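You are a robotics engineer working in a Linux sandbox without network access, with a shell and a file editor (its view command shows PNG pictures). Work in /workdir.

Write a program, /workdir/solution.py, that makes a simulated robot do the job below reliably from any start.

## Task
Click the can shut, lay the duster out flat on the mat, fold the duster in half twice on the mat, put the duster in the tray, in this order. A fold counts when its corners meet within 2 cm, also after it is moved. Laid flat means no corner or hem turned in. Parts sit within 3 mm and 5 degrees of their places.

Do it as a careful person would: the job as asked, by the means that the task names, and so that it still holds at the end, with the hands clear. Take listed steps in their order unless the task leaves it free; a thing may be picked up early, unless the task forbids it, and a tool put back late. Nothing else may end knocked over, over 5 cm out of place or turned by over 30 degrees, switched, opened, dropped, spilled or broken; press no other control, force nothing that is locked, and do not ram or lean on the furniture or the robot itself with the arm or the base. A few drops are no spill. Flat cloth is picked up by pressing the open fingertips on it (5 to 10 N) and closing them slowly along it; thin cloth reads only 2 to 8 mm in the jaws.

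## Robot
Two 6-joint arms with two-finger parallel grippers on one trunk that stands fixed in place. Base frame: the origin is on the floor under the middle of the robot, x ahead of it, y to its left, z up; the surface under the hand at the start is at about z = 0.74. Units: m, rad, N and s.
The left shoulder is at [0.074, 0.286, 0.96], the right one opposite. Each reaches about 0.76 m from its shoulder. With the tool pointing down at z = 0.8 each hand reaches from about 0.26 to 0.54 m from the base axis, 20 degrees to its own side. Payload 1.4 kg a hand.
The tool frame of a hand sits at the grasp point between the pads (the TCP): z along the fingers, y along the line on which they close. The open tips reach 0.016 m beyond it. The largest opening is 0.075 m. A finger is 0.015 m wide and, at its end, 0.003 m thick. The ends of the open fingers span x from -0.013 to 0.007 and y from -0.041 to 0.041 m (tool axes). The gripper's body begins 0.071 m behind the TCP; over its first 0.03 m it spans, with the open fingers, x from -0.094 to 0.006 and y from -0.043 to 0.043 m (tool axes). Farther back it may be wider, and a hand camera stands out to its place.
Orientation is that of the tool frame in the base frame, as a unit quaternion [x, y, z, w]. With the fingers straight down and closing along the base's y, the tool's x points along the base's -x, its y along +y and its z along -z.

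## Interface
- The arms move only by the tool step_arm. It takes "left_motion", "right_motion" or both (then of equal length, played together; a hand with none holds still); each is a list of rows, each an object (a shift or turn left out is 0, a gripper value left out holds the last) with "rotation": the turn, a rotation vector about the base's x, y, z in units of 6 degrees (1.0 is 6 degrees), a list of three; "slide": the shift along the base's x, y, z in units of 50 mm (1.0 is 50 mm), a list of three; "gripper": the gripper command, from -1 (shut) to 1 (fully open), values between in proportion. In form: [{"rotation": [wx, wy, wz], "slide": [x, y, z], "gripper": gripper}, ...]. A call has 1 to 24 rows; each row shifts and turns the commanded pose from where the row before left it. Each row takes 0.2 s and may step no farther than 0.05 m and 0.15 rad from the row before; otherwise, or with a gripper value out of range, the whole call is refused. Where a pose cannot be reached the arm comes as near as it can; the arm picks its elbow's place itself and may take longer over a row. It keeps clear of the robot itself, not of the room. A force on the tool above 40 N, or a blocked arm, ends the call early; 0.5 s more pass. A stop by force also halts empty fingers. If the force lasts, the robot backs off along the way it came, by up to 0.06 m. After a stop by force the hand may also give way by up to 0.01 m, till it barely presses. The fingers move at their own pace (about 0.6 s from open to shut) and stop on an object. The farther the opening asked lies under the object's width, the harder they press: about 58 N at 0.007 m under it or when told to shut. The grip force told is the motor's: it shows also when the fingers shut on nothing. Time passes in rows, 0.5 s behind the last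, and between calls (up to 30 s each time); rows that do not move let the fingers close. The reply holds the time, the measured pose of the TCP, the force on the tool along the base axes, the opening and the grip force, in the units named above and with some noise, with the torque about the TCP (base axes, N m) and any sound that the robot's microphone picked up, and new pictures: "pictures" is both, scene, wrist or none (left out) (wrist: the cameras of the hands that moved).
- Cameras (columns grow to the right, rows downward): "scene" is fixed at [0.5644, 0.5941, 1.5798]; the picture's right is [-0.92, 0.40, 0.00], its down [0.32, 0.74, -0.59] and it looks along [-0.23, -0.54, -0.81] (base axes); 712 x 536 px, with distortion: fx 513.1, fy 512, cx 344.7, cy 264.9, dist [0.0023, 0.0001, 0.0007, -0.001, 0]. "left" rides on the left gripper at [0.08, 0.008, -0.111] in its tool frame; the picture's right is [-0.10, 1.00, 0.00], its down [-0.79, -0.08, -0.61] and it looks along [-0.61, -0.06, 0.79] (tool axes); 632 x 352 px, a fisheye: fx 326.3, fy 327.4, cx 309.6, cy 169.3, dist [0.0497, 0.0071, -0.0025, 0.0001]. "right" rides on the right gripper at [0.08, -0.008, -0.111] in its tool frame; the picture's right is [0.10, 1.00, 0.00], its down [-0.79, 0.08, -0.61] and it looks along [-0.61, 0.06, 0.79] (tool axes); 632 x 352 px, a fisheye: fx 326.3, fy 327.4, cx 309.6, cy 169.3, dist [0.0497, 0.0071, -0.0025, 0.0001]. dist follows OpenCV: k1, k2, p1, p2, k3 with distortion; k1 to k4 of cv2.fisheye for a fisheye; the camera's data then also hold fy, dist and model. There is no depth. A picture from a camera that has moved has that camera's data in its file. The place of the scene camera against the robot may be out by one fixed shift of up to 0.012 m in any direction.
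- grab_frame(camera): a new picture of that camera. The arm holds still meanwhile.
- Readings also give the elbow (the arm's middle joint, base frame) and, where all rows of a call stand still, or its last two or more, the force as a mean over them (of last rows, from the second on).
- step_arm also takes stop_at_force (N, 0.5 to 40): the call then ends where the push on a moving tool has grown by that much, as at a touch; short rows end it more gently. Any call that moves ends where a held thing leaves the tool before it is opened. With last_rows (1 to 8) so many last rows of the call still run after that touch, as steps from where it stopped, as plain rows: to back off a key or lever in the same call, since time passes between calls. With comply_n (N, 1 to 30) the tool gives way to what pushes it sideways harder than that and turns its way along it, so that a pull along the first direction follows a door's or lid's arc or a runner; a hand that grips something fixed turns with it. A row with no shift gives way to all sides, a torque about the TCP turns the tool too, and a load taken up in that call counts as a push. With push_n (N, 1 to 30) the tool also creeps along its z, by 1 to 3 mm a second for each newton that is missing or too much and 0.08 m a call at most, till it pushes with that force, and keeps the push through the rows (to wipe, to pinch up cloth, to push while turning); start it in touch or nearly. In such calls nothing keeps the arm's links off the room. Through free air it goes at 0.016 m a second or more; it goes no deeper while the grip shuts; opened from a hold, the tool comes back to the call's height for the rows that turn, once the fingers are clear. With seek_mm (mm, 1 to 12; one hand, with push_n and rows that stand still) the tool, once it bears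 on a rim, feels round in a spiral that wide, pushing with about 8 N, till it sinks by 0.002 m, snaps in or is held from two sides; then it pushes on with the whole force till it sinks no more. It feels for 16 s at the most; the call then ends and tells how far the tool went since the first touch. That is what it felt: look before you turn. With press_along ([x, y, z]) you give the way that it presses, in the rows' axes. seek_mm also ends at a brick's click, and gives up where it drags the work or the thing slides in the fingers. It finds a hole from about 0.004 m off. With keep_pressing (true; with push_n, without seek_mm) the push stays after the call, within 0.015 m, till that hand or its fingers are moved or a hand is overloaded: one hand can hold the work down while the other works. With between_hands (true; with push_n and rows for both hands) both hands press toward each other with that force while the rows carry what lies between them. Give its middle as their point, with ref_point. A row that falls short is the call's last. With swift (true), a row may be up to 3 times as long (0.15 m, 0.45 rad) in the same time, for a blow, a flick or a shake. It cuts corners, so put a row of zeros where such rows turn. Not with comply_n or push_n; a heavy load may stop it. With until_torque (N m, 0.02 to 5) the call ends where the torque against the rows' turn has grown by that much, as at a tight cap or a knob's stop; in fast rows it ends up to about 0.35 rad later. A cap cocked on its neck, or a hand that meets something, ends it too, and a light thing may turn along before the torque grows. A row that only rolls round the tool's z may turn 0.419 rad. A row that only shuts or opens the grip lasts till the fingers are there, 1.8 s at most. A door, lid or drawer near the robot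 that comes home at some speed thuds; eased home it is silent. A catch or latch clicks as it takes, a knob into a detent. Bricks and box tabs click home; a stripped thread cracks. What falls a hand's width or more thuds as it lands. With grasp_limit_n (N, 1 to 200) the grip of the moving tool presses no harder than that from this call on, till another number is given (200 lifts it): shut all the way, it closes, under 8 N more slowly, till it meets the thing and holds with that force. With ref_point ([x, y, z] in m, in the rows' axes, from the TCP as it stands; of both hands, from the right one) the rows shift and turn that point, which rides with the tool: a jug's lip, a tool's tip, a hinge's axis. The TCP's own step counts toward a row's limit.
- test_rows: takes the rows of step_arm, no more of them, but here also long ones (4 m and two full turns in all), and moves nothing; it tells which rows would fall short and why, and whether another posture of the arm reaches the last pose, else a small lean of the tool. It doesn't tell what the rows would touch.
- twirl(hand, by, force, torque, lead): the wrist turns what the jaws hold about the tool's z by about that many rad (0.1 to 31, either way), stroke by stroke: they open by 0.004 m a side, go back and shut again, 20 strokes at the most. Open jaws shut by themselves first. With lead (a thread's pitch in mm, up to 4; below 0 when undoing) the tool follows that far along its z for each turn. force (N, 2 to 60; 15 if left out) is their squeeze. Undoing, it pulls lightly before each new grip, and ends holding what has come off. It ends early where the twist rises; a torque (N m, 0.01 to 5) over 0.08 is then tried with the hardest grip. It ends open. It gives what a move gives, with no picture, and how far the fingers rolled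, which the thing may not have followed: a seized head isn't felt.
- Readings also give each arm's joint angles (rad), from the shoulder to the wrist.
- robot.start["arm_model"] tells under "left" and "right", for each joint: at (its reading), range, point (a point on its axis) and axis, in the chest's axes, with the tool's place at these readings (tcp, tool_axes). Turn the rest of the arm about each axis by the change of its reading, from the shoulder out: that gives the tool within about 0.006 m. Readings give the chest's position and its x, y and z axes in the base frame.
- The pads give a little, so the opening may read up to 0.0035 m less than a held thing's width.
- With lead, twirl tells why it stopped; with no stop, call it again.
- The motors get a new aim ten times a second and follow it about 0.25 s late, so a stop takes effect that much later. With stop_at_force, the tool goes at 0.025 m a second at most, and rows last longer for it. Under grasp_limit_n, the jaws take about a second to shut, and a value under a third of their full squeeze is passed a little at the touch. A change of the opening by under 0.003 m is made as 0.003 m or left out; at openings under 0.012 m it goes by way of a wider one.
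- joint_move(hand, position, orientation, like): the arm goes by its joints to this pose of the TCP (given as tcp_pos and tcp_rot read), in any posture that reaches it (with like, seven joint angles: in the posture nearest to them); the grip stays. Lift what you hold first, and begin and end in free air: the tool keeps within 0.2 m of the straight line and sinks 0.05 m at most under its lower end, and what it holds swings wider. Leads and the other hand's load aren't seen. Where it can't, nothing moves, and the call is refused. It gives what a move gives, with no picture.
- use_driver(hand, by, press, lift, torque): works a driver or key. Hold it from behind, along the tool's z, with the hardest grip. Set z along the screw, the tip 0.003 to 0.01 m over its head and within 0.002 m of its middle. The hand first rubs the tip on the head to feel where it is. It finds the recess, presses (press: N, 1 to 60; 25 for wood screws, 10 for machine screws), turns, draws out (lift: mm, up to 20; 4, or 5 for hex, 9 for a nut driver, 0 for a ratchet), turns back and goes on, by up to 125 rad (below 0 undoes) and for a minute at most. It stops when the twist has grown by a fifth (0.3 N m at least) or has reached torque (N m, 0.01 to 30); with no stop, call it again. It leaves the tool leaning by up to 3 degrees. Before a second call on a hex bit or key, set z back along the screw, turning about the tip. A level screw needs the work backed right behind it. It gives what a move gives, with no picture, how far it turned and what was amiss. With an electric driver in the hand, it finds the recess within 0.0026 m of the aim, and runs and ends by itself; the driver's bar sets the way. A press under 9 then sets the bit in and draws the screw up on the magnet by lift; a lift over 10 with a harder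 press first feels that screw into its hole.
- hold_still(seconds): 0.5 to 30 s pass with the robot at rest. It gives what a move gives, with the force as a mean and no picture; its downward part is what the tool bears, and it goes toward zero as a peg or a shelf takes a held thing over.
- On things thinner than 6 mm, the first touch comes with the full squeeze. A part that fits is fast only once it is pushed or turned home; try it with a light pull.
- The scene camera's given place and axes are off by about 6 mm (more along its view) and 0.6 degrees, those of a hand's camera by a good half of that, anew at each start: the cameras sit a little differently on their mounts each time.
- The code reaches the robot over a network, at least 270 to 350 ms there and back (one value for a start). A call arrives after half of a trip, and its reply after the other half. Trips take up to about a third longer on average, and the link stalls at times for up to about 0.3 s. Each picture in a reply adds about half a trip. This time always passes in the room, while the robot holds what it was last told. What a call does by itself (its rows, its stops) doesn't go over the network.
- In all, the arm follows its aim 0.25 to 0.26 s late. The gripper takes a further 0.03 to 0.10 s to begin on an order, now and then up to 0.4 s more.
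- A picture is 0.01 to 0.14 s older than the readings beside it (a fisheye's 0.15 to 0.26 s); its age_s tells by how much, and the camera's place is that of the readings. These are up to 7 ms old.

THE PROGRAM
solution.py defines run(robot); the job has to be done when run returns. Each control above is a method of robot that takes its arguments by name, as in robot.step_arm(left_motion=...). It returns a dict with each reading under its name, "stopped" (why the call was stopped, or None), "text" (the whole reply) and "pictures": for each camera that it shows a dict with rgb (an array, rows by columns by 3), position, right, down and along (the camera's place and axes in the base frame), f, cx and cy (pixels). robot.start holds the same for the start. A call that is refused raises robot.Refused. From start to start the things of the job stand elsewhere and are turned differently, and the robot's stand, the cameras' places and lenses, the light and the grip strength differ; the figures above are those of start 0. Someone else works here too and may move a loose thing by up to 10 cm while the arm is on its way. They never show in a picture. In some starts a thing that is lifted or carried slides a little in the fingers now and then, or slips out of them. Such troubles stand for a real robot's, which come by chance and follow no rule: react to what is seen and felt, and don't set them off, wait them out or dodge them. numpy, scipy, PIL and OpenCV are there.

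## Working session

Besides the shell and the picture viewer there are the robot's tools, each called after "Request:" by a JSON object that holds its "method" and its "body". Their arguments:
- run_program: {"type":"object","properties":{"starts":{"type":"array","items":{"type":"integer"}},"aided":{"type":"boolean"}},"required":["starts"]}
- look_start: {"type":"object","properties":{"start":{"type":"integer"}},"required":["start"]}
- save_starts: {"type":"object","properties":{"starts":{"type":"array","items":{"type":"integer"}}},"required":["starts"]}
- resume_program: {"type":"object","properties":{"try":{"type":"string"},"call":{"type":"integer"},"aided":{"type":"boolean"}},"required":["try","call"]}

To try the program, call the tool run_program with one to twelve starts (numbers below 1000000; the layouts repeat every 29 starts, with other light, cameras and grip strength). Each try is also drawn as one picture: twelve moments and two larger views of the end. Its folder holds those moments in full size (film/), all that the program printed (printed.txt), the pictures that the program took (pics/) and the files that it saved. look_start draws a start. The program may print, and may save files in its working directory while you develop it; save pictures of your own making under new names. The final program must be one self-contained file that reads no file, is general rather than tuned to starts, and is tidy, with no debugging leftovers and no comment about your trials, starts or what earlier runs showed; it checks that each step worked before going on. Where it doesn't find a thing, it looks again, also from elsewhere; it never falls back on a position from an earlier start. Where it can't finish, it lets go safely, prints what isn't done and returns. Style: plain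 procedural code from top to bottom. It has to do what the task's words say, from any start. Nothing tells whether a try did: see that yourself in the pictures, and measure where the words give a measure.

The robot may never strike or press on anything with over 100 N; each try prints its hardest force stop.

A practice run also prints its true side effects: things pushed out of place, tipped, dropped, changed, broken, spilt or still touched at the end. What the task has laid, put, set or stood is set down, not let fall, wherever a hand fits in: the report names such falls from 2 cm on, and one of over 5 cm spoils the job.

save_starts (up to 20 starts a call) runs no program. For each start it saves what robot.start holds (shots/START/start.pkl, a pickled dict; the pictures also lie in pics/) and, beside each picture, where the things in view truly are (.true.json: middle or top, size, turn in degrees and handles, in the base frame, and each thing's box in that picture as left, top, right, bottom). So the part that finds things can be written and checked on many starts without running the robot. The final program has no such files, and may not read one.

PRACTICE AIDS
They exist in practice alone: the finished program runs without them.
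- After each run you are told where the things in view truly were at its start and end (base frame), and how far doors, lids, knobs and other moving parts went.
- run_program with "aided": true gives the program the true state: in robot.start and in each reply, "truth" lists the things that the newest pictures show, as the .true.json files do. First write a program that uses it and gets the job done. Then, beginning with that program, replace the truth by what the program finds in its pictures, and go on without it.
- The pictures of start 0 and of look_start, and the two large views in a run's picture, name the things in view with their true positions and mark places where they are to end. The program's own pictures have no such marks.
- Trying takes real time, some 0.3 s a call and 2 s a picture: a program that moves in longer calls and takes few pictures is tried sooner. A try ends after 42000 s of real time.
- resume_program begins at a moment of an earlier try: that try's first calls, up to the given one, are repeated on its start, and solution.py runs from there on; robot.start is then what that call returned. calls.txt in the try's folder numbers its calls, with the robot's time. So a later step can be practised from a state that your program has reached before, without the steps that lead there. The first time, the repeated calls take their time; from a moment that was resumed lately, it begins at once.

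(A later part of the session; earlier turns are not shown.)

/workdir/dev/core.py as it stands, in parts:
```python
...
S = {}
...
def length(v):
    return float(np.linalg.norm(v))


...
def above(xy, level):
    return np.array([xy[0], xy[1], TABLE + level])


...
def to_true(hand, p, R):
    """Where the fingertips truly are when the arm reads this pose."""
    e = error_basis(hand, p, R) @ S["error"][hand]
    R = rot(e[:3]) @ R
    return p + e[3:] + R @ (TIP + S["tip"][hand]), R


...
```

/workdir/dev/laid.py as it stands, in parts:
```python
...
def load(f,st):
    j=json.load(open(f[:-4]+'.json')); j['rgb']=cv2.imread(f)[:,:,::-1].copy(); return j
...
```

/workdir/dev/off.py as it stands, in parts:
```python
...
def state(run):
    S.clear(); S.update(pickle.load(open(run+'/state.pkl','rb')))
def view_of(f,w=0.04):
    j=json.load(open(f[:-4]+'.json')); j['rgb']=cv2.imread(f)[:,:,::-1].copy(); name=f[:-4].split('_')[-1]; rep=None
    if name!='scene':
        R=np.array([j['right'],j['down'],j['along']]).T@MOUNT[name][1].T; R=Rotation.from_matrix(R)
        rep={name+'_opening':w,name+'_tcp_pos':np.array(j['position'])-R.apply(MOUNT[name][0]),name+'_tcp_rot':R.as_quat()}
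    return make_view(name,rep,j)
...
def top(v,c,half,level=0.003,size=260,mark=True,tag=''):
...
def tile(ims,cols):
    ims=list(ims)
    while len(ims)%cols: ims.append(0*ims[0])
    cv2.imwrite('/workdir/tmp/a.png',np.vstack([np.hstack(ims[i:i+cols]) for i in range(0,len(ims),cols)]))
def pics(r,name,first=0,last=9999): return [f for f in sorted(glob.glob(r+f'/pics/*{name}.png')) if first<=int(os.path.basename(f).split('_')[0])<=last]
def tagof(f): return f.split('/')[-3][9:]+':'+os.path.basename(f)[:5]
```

Request:
{"method": "run_program", "body": {"starts": [1,2,4,7,9,10,11,12], "aided": true}}

```text
start 1: the program ran to its end; ended at 216 s after 101 calls; force stops 0; side effects: none; picture: runs/069_start1/film.png
truly, at the start (base frame, m): wax can middle [0.304, -0.135, 0.759], turned 50.0 degrees; wax can lid middle [0.271, -0.26, 0.746], turned -110.0 degrees; duster middle [0.491, -0.223, 0.758], its own corners [[0.411, -0.182, 0.741], [0.413, -0.289, 0.749], [0.54, -0.182, 0.742], [0.506, -0.112, 0.741]], 25% lying open; mat top [0.41, 0.055, 0.74], turned -90.0 degrees; tray top [0.461, 0.342, 0.744], turned -100.0 degrees; crayon middle [0.321, -0.411, 0.748], turned -20.0 degrees; tray middle [0.461, 0.342, 0.755], turned -100.0 degrees
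truly, at the end (base frame, m): wax can middle [0.304, -0.135, 0.759], turned 50.0 degrees; wax can lid middle [0.304, -0.135, 0.777], turned -86.0 degrees; duster middle [0.496, 0.09, 0.749], its own corners [[0.341, 0.108, 0.742], [0.528, -0.1, 0.758], [0.409, 0.132, 0.745], [0.48, 0.222, 0.741]], 48% lying open; mat top [0.41, 0.055, 0.74], turned -90.0 degrees; tray top [0.47, 0.375, 0.744], turned -93.0 degrees; crayon middle [0.321, -0.411, 0.748], turned -20.0 degrees; tray middle [0.47, 0.375, 0.755], turned -93.0 degrees; blue shorts middle [0.425, -0.675, 0.766], its own corners (two of the hem, then the upper outer ends) [[0.453, -0.598, 0.741], [0.461, -0.775, 0.741], [0.42, -0.664, 0.761], [0.45, -0.655, 0.768]], the middle of its top edge [0.465, -0.604, 0.765], 21% lying open
span 0.28
can [ 0.304 -0.135] 0.896552562713623 [0.003 0.002]
49 seek r p[ 0.302 -0.137  0.772] aim[ 0.302 -0.137  0.772] f[0.5, -0.2, 4.1] o0.0572 hand): it sank and bears again, or is held from two sides; the com
60 press r p[ 0.301 -0.139  0.78 ] aim[ 0.298 -0.14   0.743] f[-0.1, -1.7, 30.5] o0.0204 
== can True t=64
== tray t=90
 crept 2 0.0013
hang open 0.16 top 1.188 [27, 25, 14, 13, 2, 38]
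 tail (array([0.339, 0.195]), 85, (0.08, 0.08), 0.317)
 pinch left yaw -102 lean -0 z -0.0 o 2.6
hang2 open 0.22 top 1.052 [28, 27, 13, 18, 6, 29]
 next []
wedge open 0.44 top 0.815 [26, 25, 11, 17, 7, 31]
 pinch left yaw -40 lean -0 z 0.7 o 1.3
hang open 0.48 top 0.778 [28, 26, 11, 18, 7, 33]
 tail None

start 2: the program ran to its end; ended at 445 s after 205 calls; force stops 0; side effects: none; picture: runs/069_start2/film.png
truly, at the start (base frame, m): wax can middle [0.376, -0.19, 0.759], turned -23.0 degrees; wax can lid middle [0.358, -0.295, 0.746], turned -132.0 degrees; duster middle [0.562, -0.27, 0.761], its own corners [[0.489, -0.238, 0.741], [0.491, -0.329, 0.752], [0.577, -0.222, 0.746], [0.613, -0.17, 0.754]], 20% lying open; mat top [0.46, 0.055, 0.74], turned -90.0 degrees; tray top [0.484, 0.249, 0.744], turned -122.0 degrees; crayon middle [0.371, -0.411, 0.748], turned -20.0 degrees; tray middle [0.484, 0.249, 0.755], turned -122.0 degrees
truly, at the end (base frame, m): wax can middle [0.376, -0.191, 0.759], turned -23.0 degrees; wax can lid middle [0.376, -0.191, 0.777], turned -117.0 degrees; duster middle [0.435, 0.055, 0.744], its own corners [[0.312, 0.203, 0.741], [0.295, -0.078, 0.742], [0.554, -0.081, 0.741], [0.561, 0.194, 0.742]], 85% lying open; mat top [0.46, 0.055, 0.74], turned -90.0 degrees; tray top [0.499, 0.372, 0.744], turned -93.0 degrees; crayon middle [0.371, -0.411, 0.748], turned -20.0 degrees; tray middle [0.499, 0.372, 0.755], turned -93.0 degrees; blue shorts middle [0.475, -0.675, 0.766], its own corners (two of the hem, then the upper outer ends) [[0.503, -0.598, 0.741], [0.511, -0.775, 0.741], [0.47, -0.664, 0.761], [0.5, -0.655, 0.768]], the middle of its top edge [0.515, -0.604, 0.765], 21% lying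 open
span 0.262
can [ 0.374 -0.187] 0.7338506579399109 [0.004 0.001]
48 seek r p[ 0.371 -0.188  0.771] aim[ 0.371 -0.188  0.771] f[0.8, -0.5, 4.0] o0.0576 hand): it sank and bears again, or is held from two sides; the com
60 press r p[ 0.371 -0.189  0.781] aim[ 0.368 -0.19   0.744] f[-3.0, -2.1, 29.9] o0.0196 
== can True t=65
== tray t=92
 crept 2 0.0016
hang open 0.16 top 1.202 [25, 23, 13, 12, 2, 36]
 tail (array([0.461, 0.17 ]), 83, (0.08, 0.06), 0.303)
 pinch left yaw -114 lean -0 z 0.7 o 3.0
hang2 open 0.18 top 1.038 [28, 27, 6, 22, 16, 29]
 next [(array([0.369, 0.025]), (0.12, 0.08), 0.211)]
wedge open 0.49 top 0.824 [19, 25, 8, 24, 16, 30]
 pinch left yaw 12 lean -0 z -0.6 o 2.8
hang3 open 0.10 top 1.118 [22, 24, 26, 25, 33, 36]
== laid t=218
LAID pic 225.5
LAID open 0.84 top 0.764 [23, 22, 27, 27, 32, 38]
  stroked open 0.84 top 0.764 [23, 22, 27, 27, 32, 38]
  stroked open 0.84 top 0.764 [23, 22, 27, 27, 32, 38]
  stroked open 0.85 top 0.765 [26, 24, 27, 29, 37, 37]
  stroked open 0.85 top 0.765 [26, 24, 27, 29, 37, 37]
SMOOTH pic 303.8
SMOOTH open 0.86 top 0.764 [26, 24, 27, 29, 37, 37]
== smooth t=304
 pinch right yaw 38 lean -0 z 0.9 o 2.5
 pinch left yaw -32 lean -0 z 0.4 o 2.4
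hang3 open 0.11 top 1.109 [26, 25, 28, 21, 33, 37]
== laid t=376
LAID pic 383.6
LAID open 0.92 top 0.766 [28, 26, 29, 28, 37, 40]
  stroked open 0.92 top 0.766 [28, 26, 29, 28, 37, 40]
  stroked open 0.92 top 0.766 [28, 26, 29, 28, 37, 40]
  stroked open 0.84 top 0.764 [28, 26, 28, 25, 37, 38]
  stroked open 0.84 top 0.764 [28, 26, 28, 25, 37, 38]
SMOOTH pic 444.7
SMOOTH open 0.85 top 0.764 [28, 26, 28, 25, 37, 38]
== smooth t=445

start 4: the program ran to its end; ended at 555 s after 252 calls; force stops 0; side effects: none; picture: runs/069_start4/film.png
truly, at the start (base frame, m): wax can middle [0.335, -0.138, 0.759], turned -87.0 degrees; wax can lid middle [0.342, -0.252, 0.746], turned -8.0 degrees; duster middle [0.542, -0.19, 0.76], its own corners [[0.501, -0.168, 0.741], [0.453, -0.24, 0.752], [0.593, -0.145, 0.752], [0.567, -0.084, 0.741]], 21% lying open; mat top [0.46, 0.105, 0.74], turned -90.0 degrees; tray top [0.498, 0.383, 0.744], turned -80.0 degrees; crayon middle [0.371, -0.361, 0.748], turned -20.0 degrees; blue shorts middle [0.475, -0.625, 0.766], its own corners (two of the hem, then the upper outer ends) [[0.503, -0.548, 0.741], [0.511, -0.725, 0.741], [0.47, -0.614, 0.761], [0.5, -0.605, 0.768]], the middle of its top edge [0.515, -0.554, 0.765], 21% lying open; tray middle [0.498, 0.383, 0.755], turned -80.0 degrees
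truly, at the end (base frame, m): wax can middle [0.335, -0.138, 0.759], turned -87.0 degrees; wax can lid middle [0.335, -0.138, 0.777], turned -46.0 degrees; duster middle [0.447, 0.12, 0.744], its own corners [[0.309, 0.255, 0.754], [0.324, -0.023, 0.743], [0.603, -0.003, 0.741], [0.552, 0.276, 0.75]], 84% lying open; mat top [0.46, 0.105, 0.74], turned -90.0 degrees; tray top [0.5, 0.432, 0.744], turned -89.0 degrees; crayon middle [0.371, -0.361, 0.748], turned -20.0 degrees; tray middle [0.5, 0.432, 0.755], turned -89.0 degrees; blue shorts middle [0.475, -0.625, 0.766], its own corners (two of the hem, then the upper outer ends) [[0.503, -0.548, 0.741], [0.511, -0.725, 0.741], [0.47, -0.614, 0.761], [0.5, -0.605, 0.768]], the middle of its top edge [0.515, -0.554, 0.765], 21% lying open
span 0.262
can [ 0.334 -0.141] 0.7459571361541748 [0.001 0.001]
67 seek r p[ 0.333 -0.144  0.777] aim[ 0.333 -0.144  0.777] f[0.2, 1.2, 1.7] o0.0569 hand): it sank and bears again, or is held from two sides; the com
78 press r p[ 0.33  -0.144  0.783] aim[ 0.328 -0.145  0.745] f[-2.0, -1.8, 28.6] o0.0203 
== can True t=83
== tray t=111
 crept 2 0.0016
hang open 0.16 top 1.202 [27, 23, 17, 14, 4, 38]
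 tail (array([0.345, 0.27 ]), 95, (0.12, 0.04), 0.335)
hang open 0.17 top 1.189 [27, 23, 17, 12, 5, 38]
 tail (array([0.296, 0.177]), 106, (0.025, 0.08), 0.252)
hang open 0.16 top 1.199 [27, 23, 18, 12, 7, 36]
 tail (array([0.4  , 0.293]), 91, (0.08, 0.06), 0.367)
 pinch left yaw -104 lean -0 z -0.4 o 0.0
 pinch left yaw -104 lean -0 z -0.3 o 1.8
hang2 open 0.20 top 1.038 [29, 27, 18, 23, 5, 30]
 next [(array([0.346, 0.138]), (0.2, 0.2), 0.266)]
wedge open 0.50 top 0.815 [27, 24, 18, 23, 5, 32]
 pinch left yaw -6 lean -0 z 0.2 o 2.2
hang3 open 0.19 top 1.114 [24, 24, 27, 26, 35, 36]
== laid t=303
LAID pic 310.4
LAID open 0.91 top 0.761 [27, 25, 29, 28, 38, 40]
  stroked open 0.91 top 0.761 [27, 25, 29, 28, 38, 40]
  stroked open 0.88 top 0.761 [28, 23, 27, 29, 37, 38]
  stroked open 0.85 top 0.759 [26, 23, 28, 28, 37, 37]
  stroked open 0.91 top 0.759 [29, 24, 28, 27, 36, 41]
SMOOTH pic 399.0
SMOOTH open 0.89 top 0.759 [28, 24, 28, 27, 36, 40]
== smooth t=399
 pinch right yaw 48 lean -0 z 0.9 o 1.6
 pinch left yaw -40 lean -0 z 0.9 o 1.9
hang3 open 0.12 top 1.096 [25, 27, 25, 26, 37, 36]
== laid t=461
LAID pic 468.4
LAID open 0.96 top 0.755 [28, 29, 30, 28, 40, 41]
  stroked open 0.96 top 0.755 [28, 29, 30, 28, 40, 41]
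  stroked open 0.96 top 0.755 [28, 29, 30, 28, 40, 41]
  stroked open 0.91 top 0.756 [26, 29, 29, 28, 40, 39]
  stroked open 0.90 top 0.755 [28, 29, 28, 27, 39, 40]
SMOOTH pic 554.4
SMOOTH open 0.84 top 0.768 [28, 28, 28, 24, 39, 38]
== smooth t=554

start 7: the program ran to its end; ended at 510 s after 232 calls; force stops 0; side effects: none; picture: runs/069_start7/film.png
truly, at the start (base frame, m): wax can middle [0.273, -0.023, 0.759], turned -54.0 degrees; wax can lid middle [0.28, -0.162, 0.746], turned -143.0 degrees; duster middle [0.476, 0.008, 0.759], its own corners [[0.417, 0.015, 0.741], [0.408, -0.077, 0.75], [0.525, 0.047, 0.741], [0.432, 0.1, 0.742]], 26% lying open; mat top [0.36, 0.205, 0.74], turned -90.0 degrees; tray top [0.446, 0.475, 0.744], turned -106.0 degrees; crayon middle [0.271, -0.261, 0.748], turned -20.0 degrees; tray middle [0.446, 0.475, 0.755], turned -106.0 degrees
truly, at the end (base frame, m): wax can middle [0.273, -0.023, 0.759], turned -54.0 degrees; wax can lid middle [0.273, -0.023, 0.777], turned -116.0 degrees; duster middle [0.396, 0.212, 0.743], its own corners [[0.251, 0.35, 0.746], [0.268, 0.063, 0.745], [0.559, 0.092, 0.741], [0.506, 0.374, 0.743]], 89% lying open; mat top [0.36, 0.205, 0.74], turned -90.0 degrees; tray top [0.458, 0.522, 0.744], turned -93.0 degrees; crayon middle [0.271, -0.261, 0.748], turned -20.0 degrees; blue shorts middle [0.375, -0.525, 0.766], its own corners (two of the hem, then the upper outer ends) [[0.403, -0.448, 0.741], [0.411, -0.625, 0.741], [0.37, -0.514, 0.761], [0.4, -0.505, 0.768]], the middle of its top edge [0.415, -0.454, 0.765], 21% lying open; tray middle [0.458, 0.522, 0.755], turned -93.0 degrees
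span 0.28
can [ 0.279 -0.017] 0.7627280354499817 [0.002 0.004]
60 seek r p[ 0.279 -0.019  0.773] aim[ 0.279 -0.019  0.773] f[-0.1, 1.1, 4.1] o0.0572 hand): it sank and bears again, or is held from two sides; the com
71 press r p[ 0.277 -0.021  0.781] aim[ 0.275 -0.024  0.743] f[-1.7, -2.8, 30.1] o0.0198 
== can True t=75
== tray t=100
 crept 2 0.0013
hang open 0.15 top 1.196 [26, 23, 18, 11, 9, 37]
 tail (array([0.336, 0.305]), 86, (0.12, 0.06), 0.33)
 pinch left yaw -104 lean -0 z 3.2 o 0.0
 pinch left yaw -104 lean -0 z 2.8 o 1.8
hang2 open 0.23 top 1.024 [29, 27, 11, 20, 9, 30]
 next [(array([0.304, 0.226]), (0.2, 0.16), 0.264)]
wedge open 0.54 top 0.822 [27, 24, 15, 26, 12, 34]
 pinch left yaw 4 lean -0 z 1.5 o 2.1
hang3 open 0.18 top 1.114 [25, 24, 29, 26, 37, 36]
== laid t=245
LAID pic 250.8
LAID open 0.90 top 0.761 [28, 25, 29, 29, 38, 40]
  stroked open 0.92 top 0.755 [27, 28, 30, 29, 40, 41]
  stroked open 0.91 top 0.756 [29, 27, 29, 30, 41, 39]
  stroked open 0.87 top 0.760 [26, 27, 29, 29, 41, 38]
  stroked open 0.95 top 0.755 [29, 29, 29, 28, 40, 41]
SMOOTH pic 346.6
SMOOTH open 0.90 top 0.765 [29, 29, 28, 26, 40, 40]
== smooth t=347
 pinch right yaw 50 lean -0 z 0.2 o 1.8
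 pinch left yaw -46 lean -0 z 1.0 o 1.8
hang3 open 0.11 top 1.098 [27, 27, 29, 24, 37, 38]
== laid t=408
LAID pic 414.0
LAID open 0.96 top 0.758 [28, 29, 30, 29, 41, 41]
  stroked open 0.91 top 0.755 [27, 27, 30, 29, 39, 41]
  stroked open 0.90 top 0.756 [29, 26, 28, 30, 41, 39]
  stroked open 0.84 top 0.761 [27, 26, 29, 29, 41, 37]
  stroked open 0.95 top 0.753 [29, 29, 29, 28, 41, 41]
SMOOTH pic 509.6
SMOOTH open 0.89 top 0.767 [29, 29, 29, 26, 40, 39]
== smooth t=510

start 9: the program ran to its end; ended at 393 s after 159 calls; force stops 0; side effects: none; picture: runs/069_start9/film.png
truly, at the start (base frame, m): wax can middle [0.284, -0.077, 0.759], turned -150.0 degrees; wax can lid middle [0.306, -0.19, 0.746], turned 112.0 degrees; duster middle [0.526, -0.128, 0.76], its own corners [[0.459, -0.054, 0.741], [0.436, -0.139, 0.758], [0.61, -0.126, 0.741], [0.548, -0.051, 0.741]], 24% lying open; mat top [0.41, 0.155, 0.74], turned -90.0 degrees; tray top [0.449, 0.41, 0.744], turned -73.0 degrees; crayon middle [0.321, -0.311, 0.748], turned -20.0 degrees; tray middle [0.449, 0.41, 0.755], turned -73.0 degrees
truly, at the end (base frame, m): wax can middle [0.283, -0.077, 0.759], turned -150.0 degrees; wax can lid middle [0.283, -0.077, 0.777], turned 132.0 degrees; duster middle [0.477, 0.155, 0.748], its own corners [[0.31, 0.22, 0.743], [0.435, -0.033, 0.742], [0.461, 0.079, 0.741], [0.54, 0.316, 0.741]], 63% lying open; mat top [0.41, 0.155, 0.74], turned -90.0 degrees; tray top [0.45, 0.472, 0.744], turned -89.0 degrees; crayon middle [0.321, -0.311, 0.748], turned -20.0 degrees; tray middle [0.45, 0.472, 0.755], turned -89.0 degrees; blue shorts middle [0.425, -0.575, 0.766], its own corners (two of the hem, then the upper outer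 ends) [[0.453, -0.498, 0.741], [0.461, -0.675, 0.741], [0.42, -0.564, 0.761], [0.45, -0.555, 0.768]], the middle of its top edge [0.465, -0.504, 0.765], 21% lying open
span 0.28
can [ 0.282 -0.075] 0.7436056137084961 [0.001 0.001]
65 seek r p[ 0.283 -0.078  0.773] aim[ 0.281 -0.084  0.763] f[-1.2, 2.6, 8.6] o0.0576 
80 press r p[ 0.287 -0.07   0.782] aim[ 0.274 -0.075  0.744] f[-1.2, -2.3, 29.3] o0.0201 
== can True t=84
== tray t=111
 crept 2 0.0018
hang open 0.13 top 1.211 [15, 24, 8, 16, 10, 31]
 tail (array([0.344, 0.197]), 147, (0.08, 0.06), 0.214)
hang open 0.15 top 1.204 [15, 23, 10, 17, 9, 31]
 tail (array([0.36 , 0.245]), 75, (0.04, 0.04), 0.264)
hang open 0.13 top 1.195 [15, 24, 8, 17, 9, 31]
 tail (array([0.395, 0.227]), 77, (0.16, 0.025), 0.255)
hang open 0.14 top 1.213 [15, 23, 8, 16, 9, 31]
 tail (array([0.383, 0.242]), 119, (0.025, 0.04), 0.264)
 pinch left yaw -65 lean -0 z 2.7 o 1.9
hang open 0.14 top 1.179 [16, 12, 22, 22, 5, 34]
 tail (array([0.385, 0.02 ]), 70, (0.04, 0.08), 0.313)
hang open 0.20 top 1.049 [21, 18, 24, 22, 4, 34]
 tail (array([0.355, 0.064]), 72, (0.12, 0.04), 0.26)
 pinch right yaw -257 lean 20 z 0.2 o 2.2
hang2 open 0.13 top 1.034 [20, 9, 26, 25, 16, 34]
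 next [(array([0.305, 0.218]), (0.12, 0.2), 0.227)]
wedge open 0.61 top 0.802 [28, 12, 25, 23, 21, 36]

start 10: the program ran to its end; ended at 459 s after 214 calls; force stops 0; side effects: none; picture: runs/069_start10/film.png
truly, at the start (base frame, m): wax can middle [0.336, -0.135, 0.759], turned 102.0 degrees; wax can lid middle [0.3, -0.307, 0.746], turned -125.0 degrees; duster middle [0.487, -0.166, 0.758], its own corners [[0.424, -0.162, 0.741], [0.414, -0.243, 0.75], [0.514, -0.113, 0.742], [0.447, -0.08, 0.741]], 25% lying open; mat top [0.41, 0.055, 0.74], turned -90.0 degrees; tray top [0.367, 0.28, 0.744], turned -93.0 degrees; crayon middle [0.322, -0.411, 0.748], turned -20.0 degrees; tray middle [0.367, 0.28, 0.755], turned -93.0 degrees
truly, at the end (base frame, m): wax can middle [0.336, -0.136, 0.759], turned 102.0 degrees; wax can lid middle [0.336, -0.136, 0.777], turned -93.0 degrees; duster middle [0.401, 0.051, 0.742], its own corners [[0.259, 0.198, 0.752], [0.253, -0.09, 0.741], [0.516, -0.097, 0.741], [0.547, 0.195, 0.741]], 95% lying open; mat top [0.41, 0.055, 0.74], turned -90.0 degrees; tray top [0.369, 0.375, 0.744], turned -91.0 degrees; crayon middle [0.322, -0.411, 0.748], turned -20.0 degrees; tray middle [0.369, 0.375, 0.755], turned -91.0 degrees; blue shorts middle [0.425, -0.675, 0.766], its own corners (two of the hem, then the upper outer ends) [[0.453, -0.598, 0.741], [0.461, -0.775, 0.741], [0.421, -0.664, 0.761], [0.45, -0.654, 0.768]], the middle of its top edge [0.466, -0.603, 0.765], 21% lying open
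span 0.262
can [ 0.344 -0.135] 0.8891786336898804 [0.002 0.001]
60 seek r p[ 0.343 -0.138  0.77 ] aim[ 0.343 -0.138  0.77 ] f[0.3, -0.4, -0.1] o0.0571 hand): it sank and bears again, or is held from two sides; the com
== can True t=63
== tray t=90
 crept 2 0.0012
hang open 0.18 top 1.196 [26, 23, 15, 14, 4, 37]
 tail (array([0.346, 0.182]), 128, (0.04, 0.025), 0.302)
hang open 0.15 top 1.200 [26, 23, 15, 14, 7, 37]
 tail (array([0.296, 0.16 ]), 102, (0.025, 0.04), 0.278)
hang open 0.15 top 1.192 [26, 23, 16, 15, 9, 37]
 tail (array([0.36 , 0.209]), 84, (0.12, 0.06), 0.327)
 pinch left yaw -103 lean -0 z -0.9 o 2.4
hang2 open 0.21 top 1.061 [28, 25, 12, 19, 7, 28]
 next [(array([0.329, 0.103]), (0.16, 0.16), 0.266)]
wedge open 0.45 top 0.811 [27, 25, 11, 18, 7, 25]
 pinch left yaw -11 lean -0 z -0.6 o 2.2
hang3 open 0.19 top 1.113 [25, 24, 27, 23, 35, 35]
== laid t=255
LAID pic 262.1
LAID open 0.93 top 0.760 [28, 29, 30, 28, 41, 40]
  stroked open 0.93 top 0.760 [28, 29, 30, 28, 41, 40]
  stroked open 0.93 top 0.760 [28, 29, 30, 28, 41, 40]
  stroked open 0.93 top 0.760 [28, 29, 30, 29, 41, 40]
  stroked open 0.93 top 0.760 [28, 29, 30, 29, 41, 40]
SMOOTH pic 326.5
SMOOTH open 0.93 top 0.760 [28, 29, 30, 29, 41, 40]
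== smooth t=326
 pinch right yaw 48 lean -0 z -0.8 o 1.9
 pinch left yaw -32 lean -0 z -1.8 o 2.2
hang3 open 0.10 top 1.106 [26, 23, 29, 23, 36, 36]
== laid t=389
LAID pic 396.6
LAID open 0.95 top 0.756 [29, 26, 29, 29, 39, 41]
  stroked open 0.95 top 0.756 [29, 26, 29, 29, 39, 41]
  stroked open 0.95 top 0.756 [29, 26, 29, 29, 39, 41]
  stroked open 0.95 top 0.756 [29, 26, 29, 29, 39, 41]
  stroked open 0.95 top 0.756 [29, 26, 29, 29, 39, 41]
SMOOTH pic 458.2
SMOOTH open 0.95 top 0.756 [29, 26, 29, 29, 39, 41]
== smooth t=458

start 11: the program ran to its end; ended at 563 s after 261 calls; force stops 0; side effects: none; picture: runs/069_start11/film.png
truly, at the start (base frame, m): wax can middle [0.387, -0.15, 0.759], turned 86.0 degrees; wax can lid middle [0.495, -0.271, 0.746], turned -38.0 degrees; duster middle [0.513, -0.088, 0.757], its own corners [[0.421, -0.098, 0.741], [0.456, -0.155, 0.756], [0.541, -0.003, 0.741], [0.478, -0.008, 0.741]], 22% lying open; mat top [0.46, 0.105, 0.74], turned -90.0 degrees; tray top [0.502, 0.306, 0.744], turned -107.0 degrees; crayon middle [0.371, -0.361, 0.748], turned -20.0 degrees; blue shorts middle [0.475, -0.625, 0.766], its own corners (two of the hem, then the upper outer ends) [[0.503, -0.548, 0.741], [0.511, -0.725, 0.741], [0.47, -0.614, 0.761], [0.5, -0.605, 0.768]], the middle of its top edge [0.515, -0.554, 0.765], 21% lying open; tray middle [0.502, 0.306, 0.755], turned -107.0 degrees
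truly, at the end (base frame, m): wax can middle [0.388, -0.15, 0.759], turned 86.0 degrees; wax can lid middle [0.388, -0.15, 0.777], turned -14.0 degrees; duster middle [0.394, 0.075, 0.746], its own corners [[0.552, 0.172, 0.743], [0.298, 0.244, 0.746], [0.366, -0.021, 0.741], [0.489, -0.065, 0.741]], 67% lying open; mat top [0.46, 0.105, 0.74], turned -90.0 degrees; tray top [0.512, 0.422, 0.744], turned -92.0 degrees; crayon middle [0.371, -0.361, 0.748], turned -20.0 degrees; tray middle [0.512, 0.422, 0.755], turned -92.0 degrees; blue shorts middle [0.475, -0.625, 0.766], its own corners (two of the hem, then the upper outer ends) [[0.503, -0.548, 0.741], [0.511, -0.725, 0.741], [0.47, -0.614, 0.761], [0.5, -0.605, 0.768]], the middle of its top edge [0.515, -0.554, 0.765], 21% lying open
span 0.28
can [ 0.379 -0.152] 0.7347630262374878 [-0.001 -0.   ]
56 seek r p[ 0.378 -0.153  0.778] aim[ 0.378 -0.153  0.778] f[0.2, 0.6, 2.6] o0.0574 hand): it sank and bears again, or is held from two sides; the com
== can True t=59
== tray t=87
 pinch right yaw 27 lean 7 z 8.3 o 4.6
hang open 0.12 top 1.196 [12, 9, 5, 7, 10, 10]
 tail None
 crept 6 0.0015
hang open 0.10 top 1.183 [11, 27, 13, 19, 29, 20]
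 tail (array([0.408, 0.182]), 98, (0.06, 0.06), 0.25)
 pinch left yaw -117 lean -0 z 0.1 o 2.3
hang2 open 0.21 top 1.032 [19, 29, 17, 23, 31, 15]
 next [(array([0.352, 0.16 ]), (0.2, 0.2), 0.273)]
wedge open 0.52 top 0.816 [23, 29, 15, 26, 34, 14]
 pinch left yaw -13 lean -0 z -0.0 o 1.5
hang3 open 0.17 top 1.102 [28, 27, 10, 25, 26, 35]
== laid t=372
LAID pic 379.6
LAID open 0.76 top 0.766 [29, 29, 13, 27, 28, 39]
  stroked open 0.76 top 0.766 [29, 29, 13, 27, 28, 39]
  stroked open 0.76 top 0.766 [29, 29, 13, 27, 28, 39]
SMOOTH pic 425.7
SMOOTH open 0.77 top 0.760 [29, 29, 13, 29, 29, 39]
== smooth t=426
 pinch right yaw 35 lean -0 z 2.3 o 2.7
 pinch left yaw -40 lean -0 z -0.7 o 1.5
hang3 open 0.16 top 1.128 [26, 28, 11, 24, 27, 35]
== laid t=491
LAID pic 498.1
LAID open 0.70 top 0.768 [29, 28, 13, 23, 28, 35]
  stroked open 0.70 top 0.768 [29, 28, 13, 23, 28, 35]
  stroked open 0.70 top 0.768 [29, 28, 13, 23, 28, 35]
  stroked open 0.64 top 0.766 [26, 27, 13, 22, 26, 35]
  stroked open 0.64 top 0.766 [26, 27, 13, 22, 26, 35]
SMOOTH pic 562.2
SMOOTH open 0.67 top 0.763 [26, 27, 13, 25, 27, 36]
== smooth t=562

start 12: the program ran to its end; ended at 417 s after 198 calls; force stops 0; side effects: none; picture: runs/069_start12/film.png
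truly, at the start (base frame, m): wax can middle [0.394, -0.357, 0.759], turned -124.0 degrees; wax can lid middle [0.324, -0.249, 0.746], turned -170.0 degrees; duster middle [0.512, -0.221, 0.758], its own corners [[0.452, -0.207, 0.741], [0.44, -0.294, 0.755], [0.557, -0.185, 0.743], [0.491, -0.111, 0.744]], 25% lying open; mat top [0.46, 0.005, 0.74], turned -90.0 degrees; tray top [0.453, 0.266, 0.744], turned -116.0 degrees; crayon middle [0.371, -0.461, 0.748], turned -20.0 degrees; tray middle [0.453, 0.266, 0.755], turned -116.0 degrees
truly, at the end (base frame, m): wax can middle [0.393, -0.357, 0.759], turned -125.0 degrees; wax can lid middle [0.393, -0.357, 0.777], turned 169.0 degrees; duster middle [0.445, 0.0, 0.742], its own corners [[0.298, 0.146, 0.746], [0.302, -0.133, 0.741], [0.584, -0.153, 0.741], [0.59, 0.142, 0.741]], 95% lying open; mat top [0.46, 0.005, 0.74], turned -90.0 degrees; tray top [0.463, 0.318, 0.744], turned -93.0 degrees; crayon middle [0.371, -0.461, 0.748], turned -20.0 degrees; tray middle [0.463, 0.318, 0.755], turned -93.0 degrees
span 0.262
can [ 0.393 -0.362] 0.7770659327507019 [ 0.004 -0.001]
58 seek r p[ 0.392 -0.36   0.773] aim[ 0.392 -0.36   0.773] f[0.8, 1.2, 3.5] o0.0578 hand): it sank and bears again, or is held from two sides; the com
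68 press r p[ 0.389 -0.359  0.783] aim[ 0.385 -0.359  0.746] f[-4.0, 1.9, 29.6] o0.0196 
== can True t=73
== tray t=99
 crept 1 0.0011
hang open 0.16 top 1.194 [27, 24, 14, 13, 2, 38]
 tail (array([0.375, 0.143]), 88, (0.08, 0.08), 0.314)
 pinch left yaw -103 lean -0 z -0.4 o 2.0
hang2 open 0.22 top 1.035 [28, 27, 17, 23, 7, 28]
 next [(array([0.348, 0.029]), (0.2, 0.12), 0.268)]
wedge open 0.45 top 0.813 [27, 25, 12, 20, 8, 27]
 pinch left yaw -1 lean -0 z -1.9 o 2.0
hang3 open 0.21 top 1.119 [24, 25, 24, 22, 34, 33]
== laid t=214
LAID pic 221.8
LAID open 0.85 top 0.769 [28, 24, 28, 26, 38, 37]
  stroked open 0.85 top 0.769 [28, 24, 28, 26, 38, 37]
  stroked open 0.85 top 0.769 [28, 24, 28, 26, 38, 37]
  stroked open 0.85 top 0.769 [28, 24, 28, 26, 38, 37]
  stroked open 0.85 top 0.769 [28, 24, 28, 26, 38, 37]
SMOOTH pic 285.5
SMOOTH open 0.85 top 0.765 [29, 24, 28, 26, 38, 38]
== smooth t=286
 pinch right yaw 48 lean -0 z 1.4 o 2.0
 pinch left yaw -45 lean -0 z -1.7 o 2.0
hang3 open 0.12 top 1.119 [27, 23, 29, 22, 36, 36]
== laid t=340
LAID pic 348.0
LAID open 0.95 top 0.754 [28, 28, 30, 29, 41, 40]
  stroked open 0.95 top 0.754 [28, 28, 30, 29, 41, 40]
  stroked open 0.95 top 0.754 [28, 28, 30, 29, 41, 40]
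  stroked open 0.95 top 0.754 [28, 28, 30, 29, 41, 40]
  stroked open 0.95 top 0.754 [28, 28, 30, 29, 41, 40]
SMOOTH pic 416.3
SMOOTH open 0.95 top 0.754 [28, 28, 30, 29, 41, 40]
== smooth t=416
```

```bash
cd /workdir/dev; cat >> dbg.py <<'P'
import builtins
def print(*a,file=None):
    if file is not None: return builtins.print(*a,file=file)
    with open('notes.txt','a') as out: builtins.print(*a,file=out)
P
cat > high.py <<'P'
exec(open('off.py').read())
ims=[]; cols=int(sys.argv[2])
for s in sys.argv[3:]:
    r='/workdir/runs/%s_start%s'%(sys.argv[1],s); state(r); row=[]
    for f in pics(r,'left',12):
        j=json.load(open(f[:-4]+'.json')); v=view_of(f,0.075); p=to_true('left',v['pivot'],v['tool'])[0]
        if length(p-above(S['mat'][:2]+[0.03,0],0.27))<0.035: row.append(top(v,S['mat'][:2]+[-0.01,0],0.19,size=1260//cols,mark=False,tag=tagof(f)))
    ims+=row
tile(ims,cols)
P
python3 high.py 069 4 2 4 7 12; sed -n '/touch/,$p' ../runs/069_start12/log.txt | head -24 | cut -c1-120
```

```text
58 seat_lid<close_can r [ 392 -360   33] d[0 0 0] y-10 p1 r0.6 f[1 1 4] o57.8 STOP stopped in row 8 (right hand): it san
59 close_can<run r [ 391 -360   33] d[0 0 0] y-10 p1 r0.6 f[0 0 0] o74.7  
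61 press_lid<close_can r [ 387 -359   76] d[ 5 -3  9] y-10 p0 r0.6 f[ 1  0 -2] o74.7  
62 press_lid<close_can r [ 393 -359   67] d[-2  0 -2] y-10 p2 r0.5 f[0 0 0] o19.6  
64 settle<press_lid r [ 393 -359   61] d[-5  0 -8] y-10 p3 r0.5 f[0 1 2] o19.6  
65 settle<press_lid r [ 391 -359   55] d[-5  0 -7] y-10 p3 r0.5 f[0 0 2] o19.6  
68 press_lid<close_can r [ 389 -359   43] d[ -4   0 -37] y-10 p2 r0.4 f[-4  2 30] o19.6  snap
71 press_lid<close_can r [ 380 -357   68] d[ 5 -2 22] y-10 p0 r0.5 f[ 0  0 -2] o19.6  
73 travel<press_lid r [ 380 -357   68] d[ 5 -2 22] y-10 p-0 r0.6 f[ 0 -1 -1] o19.6  
76 travel<park l [218 406 228] d[2 4 2] y20 p0 r-0.6 f[-2 -1 -2] o75.1 r [ 229 -414  239] d[-9  4 -9] y-20 p1 r0.1 f[2 0
80 travel<slide_tray l [409 155  54] d[ 0  5 -6] y-26 p1 r-1.0 f[0 0 2] o45.0  
82 settle<slide_tray l [411 157  45] d[-2  9 -8] y-26 p1 r-1.0 f[0 0 0] o45.0  
83 settle<slide_tray l [407 160  41] d[ 0  9 -5] y-26 p1 r-0.9 f[ 0 -1  0] o45.0  
85 slide_tray<move_tray l [409 160  15] d[-2  9 -8] y-26 p1 r-1.0 f[0 0 1] o45.0  
88 slide_tray<move_tray l [410 162  14] d[-3  7 -7] y-26 p1 r-0.4 f[-1 -1  3] o2.9  
91 slide_tray<move_tray l [463 204  13] d[-6  6 -7] y-3 p2 r-0.3 f[-4  0  2] o3.1  
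92 settle<slide_tray l [463 205  13] d[-12  10  -7] y-3 p3 r-0.5 f[ 5 -2  6] o3.1  
94 move_tray<clear_mat l [459 211  11] d[-8  4 -5] y-1 p2 r-0.3 f[-1  0  1] o45.2  
95 move_tray<clear_mat l [451 212  54] d[ 0  3 12] y-1 p-0 r0.0 f[ 0  0 -2] o45.2  
99 travel<park l [222 410 227] d[-2  0  3] y20 p0 r0.3 f[1 0 1] o75.1 r [ 218 -408  230] d[ 2 -2  0] y-20 p-0 r0.4 f[ 2 
103 travel<hover r [ 398 -235  184] d[ 9 -3  0] y10 p10 r0.6 f[-3 -1 -1] o75.1  
106 travel<hover r [ 378 -357  119] d[ 4  0 -1] y46 p19 r-0.1 f[2 0 1] o40.0  
109 travel<hover r [ 427 -305   63] d[ 1 -3 -7] y47 p21 r-0.5 f[0 0 1] o40.0  
111 lower<take_tip r [ 434 -304   32] d[-1 -1 -8] y47 p21 r-0.7 f[ 1 -1  2] o40.0  
```

View /workdir/tmp/a.png

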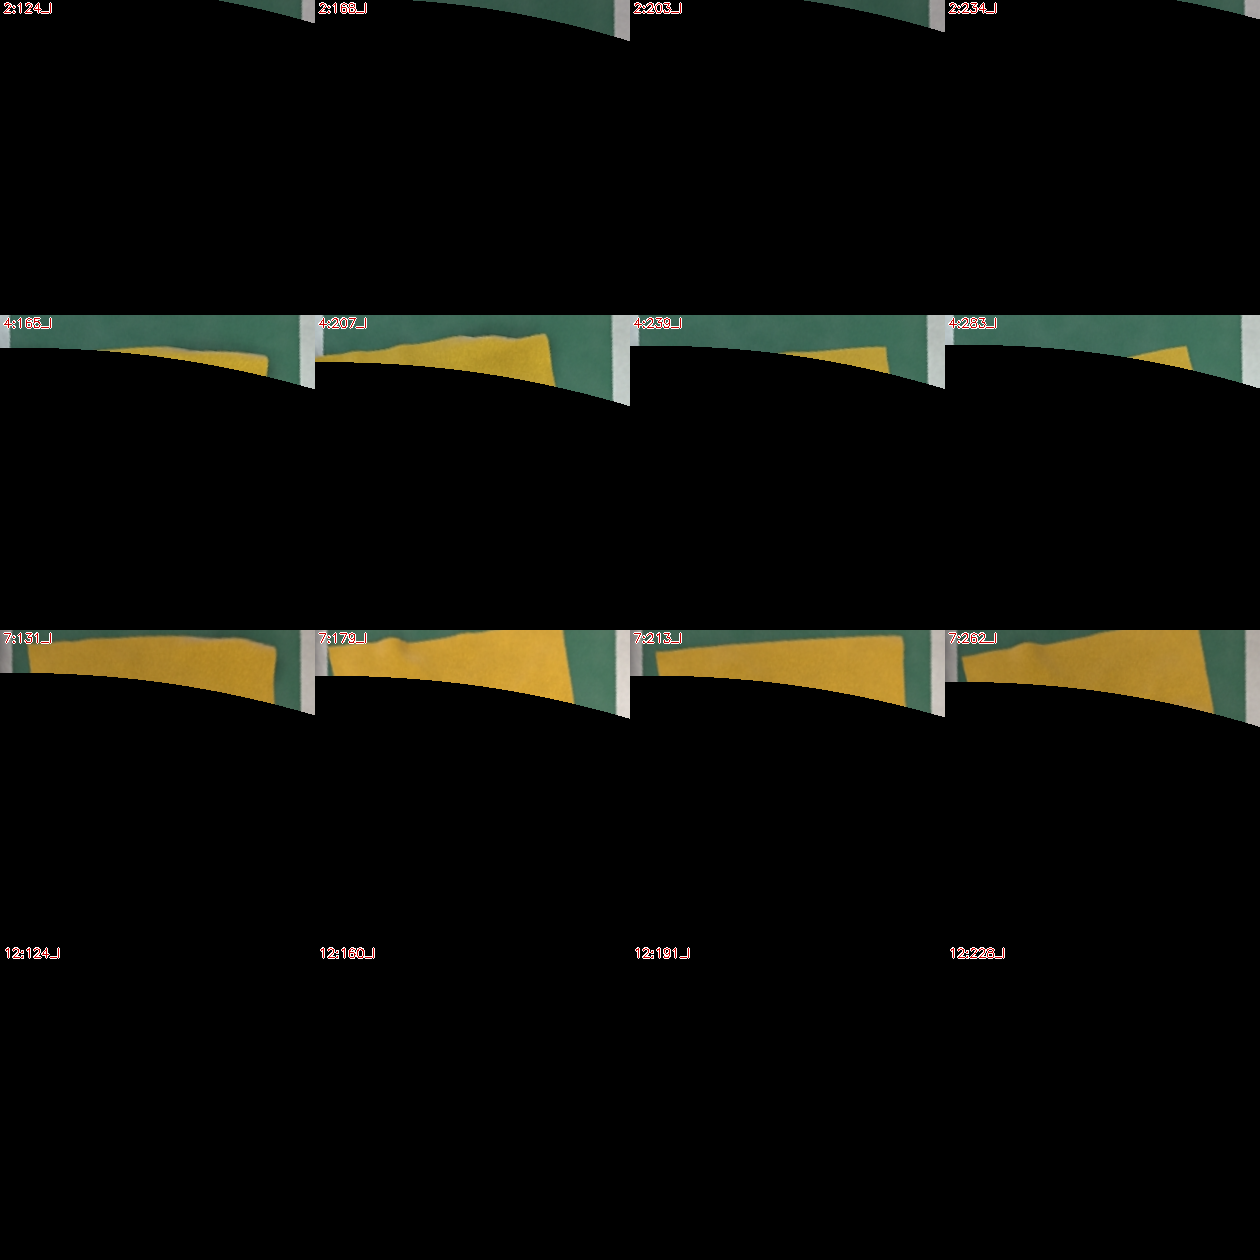

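```bash
cd /workdir/dev; python3 - <<'P'
s=open('high.py').read()
s=s.replace("row.append(top(v,","row.append(top(view_of(pics(r,'scene',int(os.path.basename(f)[:3]))[0]),")
open('high.py','w').write(s)
P
python3 high.py 069 4 2 4 7 12; sed -n '/touch</,$p' ../runs/069_start12/log.txt | head -16 | cut -c1-120
```

```text
233 touch<smooth l [448  50  22] d[ -3  -2 -11] y-32 p3 r-0.4 f[-3  2  2] o0.0  
236 touch<smooth l [452  46  -2] d[ -8   1 -18] y-32 p4 r-0.4 f[-1  2  9] o0.0  
239 travel<touch r [ 352 -103   82] d[0 0 0] y45 p0 r0.1 f[-2 -1  0] o0.0   right hand out of reach, approached as far a
240 smooth<run r [ 355 -102  131] d[-3 -2 11] y45 p-0 r0.2 f[0 0 0] o0.0  
242 travel<touch r [ 431 -101  112] d[0 0 0] y37 p6 r-0.5 f[-3 -2 -1] o0.0   right hand out of reach, approached as far 
243 smooth<run r [ 433 -100  114] d[0 0 0] y37 p6 r-0.7 f[-3 -2 -1] o0.0   right hand out of reach, approached as far as
245 smooth<run l [442  52   8] d[ 2 -4 33] y-32 p1 r-0.4 f[ 2 -1 -2] o0.0  
246 travel<park l [450  47  54] d[0 0 0] y-32 p5 r-0.4 f[ 2 -1 -1] o75.1   left hand out of reach, approached as far as 
248 park<smooth l [425  75  76] d[9 2 0] y-32 p3 r-0.3 f[ 3 -2  2] o75.1  
251 travel<park l [213 408 230] d[7 2 0] y20 p-1 r0.1 f[ 0 -1 -2] o75.1  
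253 travel<touch r [452 -27  57] d[-3 -4 -7] y35 p4 r0.3 f[-5 -5  0] o0.0  
255 settle<touch r [450 -29  43] d[ -4  -7 -10] y35 p4 r0.3 f[1 1 1] o0.0  
256 touch<smooth r [451 -28  26] d[ -5  -7 -13] y35 p4 r0.2 f[0 0 2] o0.0  
259 touch<smooth r [451 -28   2] d[ -6  -8 -17] y35 p4 r0.2 f[-1 -1  8] o0.0  
262 travel<touch l [341 124  88] d[0 0 0] y-43 p-0 r-0.5 f[-4  0  0] o0.0   left hand out of reach, approached as far as
264 smooth<run l [346 121 136] d[-5  3 12] y-43 p-0 r-0.6 f[ 0  0 -1] o0.0  
```

View /workdir/tmp/a.png

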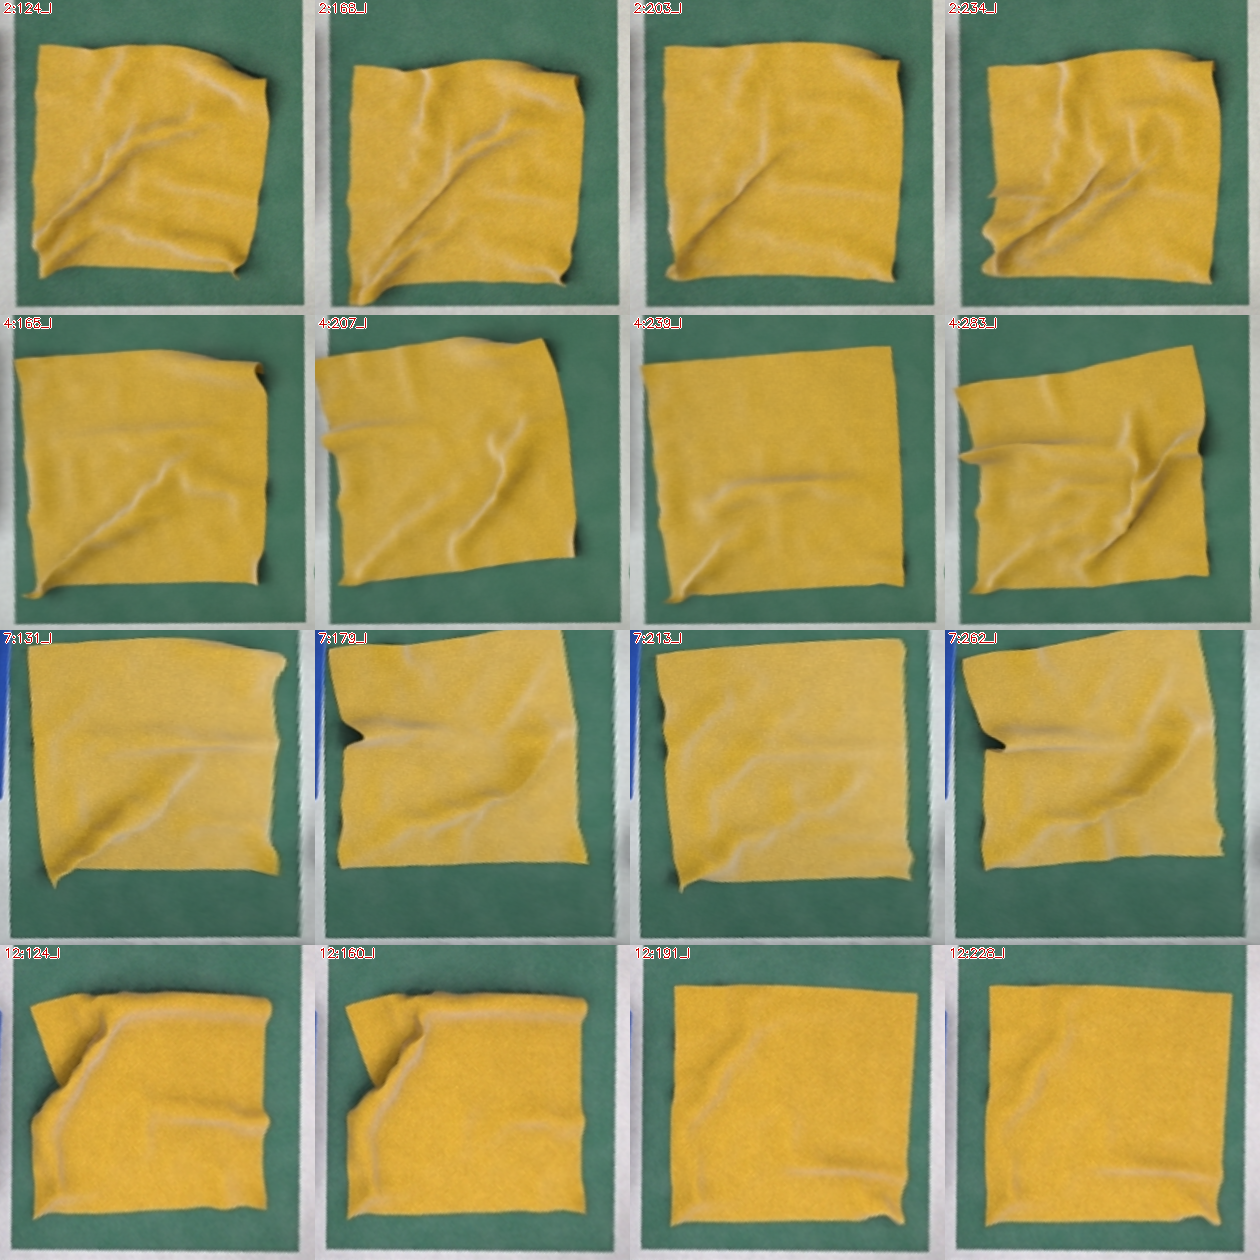

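```bash
cd /workdir/dev; cat > pick.py <<'P'
import sys,glob,cv2,numpy as np,os
# pick.py cols run:first-last[:filter] ...
cols=int(sys.argv[1]); W=1260//cols; ims=[]
for a in sys.argv[2:]:
    r,span,*k=a.split(':'); r,s=r.split('_'); lo,hi=map(int,span.split('-'))
    for f in sorted(glob.glob('/workdir/runs/%s_start%s/pics/*.png'%(r,s))):
        n=int(os.path.basename(f).split('_')[0]); c=os.path.basename(f).split('_')[1][0]
        if lo<=n<=hi and c in (k[0] if k else 'lr'):
            im=cv2.imread(f)
            if c=='s': im=im[110:110+300,90:90+540]
            im=cv2.resize(im,(W,W*352//632),interpolation=cv2.INTER_AREA); cv2.putText(im,s+':'+os.path.basename(f)[:5],(3,12),0,.45,(0,0,255),1); ims.append(im)
print(len(ims))
while len(ims)%cols: ims.append(0*ims[0])
cv2.imwrite('/workdir/tmp/a.png',np.vstack([np.hstack(ims[i:i+cols]) for i in range(0,len(ims),cols)]))
P
for s in 1 9 11; do ls ../runs/069_start$s/pics | grep png | sed 's/.png//; s/_\(.\).*/\1/' | tr '\n' ' '; echo; done
```

```text
000l 000r 000s 002s 003l 003r 004l 004r 006l 006r 007l 007r 010s 011s 012r 013r 021r 028r 038s 052s 053s 054r 055r 057r 075s 079l 093s 096l 098s 104s 105l 121s 
000l 000r 000s 002s 003l 003r 004l 004r 006l 006r 007l 007r 010s 011s 012r 013r 020r 029r 041s 055s 056s 057r 060l 063r 065l 068r 069r 071r 090s 094l 101s 105l 111s 115l 121s 125l 132s 133l 146s 150r 156s 160r 174s 177r 178s 179r 181r 183r 
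000l 000r 000s 002s 003l 003r 004l 004r 006l 006r 007l 007r 010s 011s 012r 013r 021r 032r 035s 049s 050s 051r 052r 054r 111s 115l 122s 123r 124r 125r 130r 131r 162s 166l 179s 182l 183s 184l 198s 205l 208s 209s 216s 219s 230l 233s 234s 235r 244l 256s 263l 265s 266s 273s 275s 288s 291s 295l 297s 
```

```bash
cd /workdir/dev; python3 pick.py 4 069_1:54-105 069_9:57-94 069_11:51-115 069_12:50-115
```

```text
24
```

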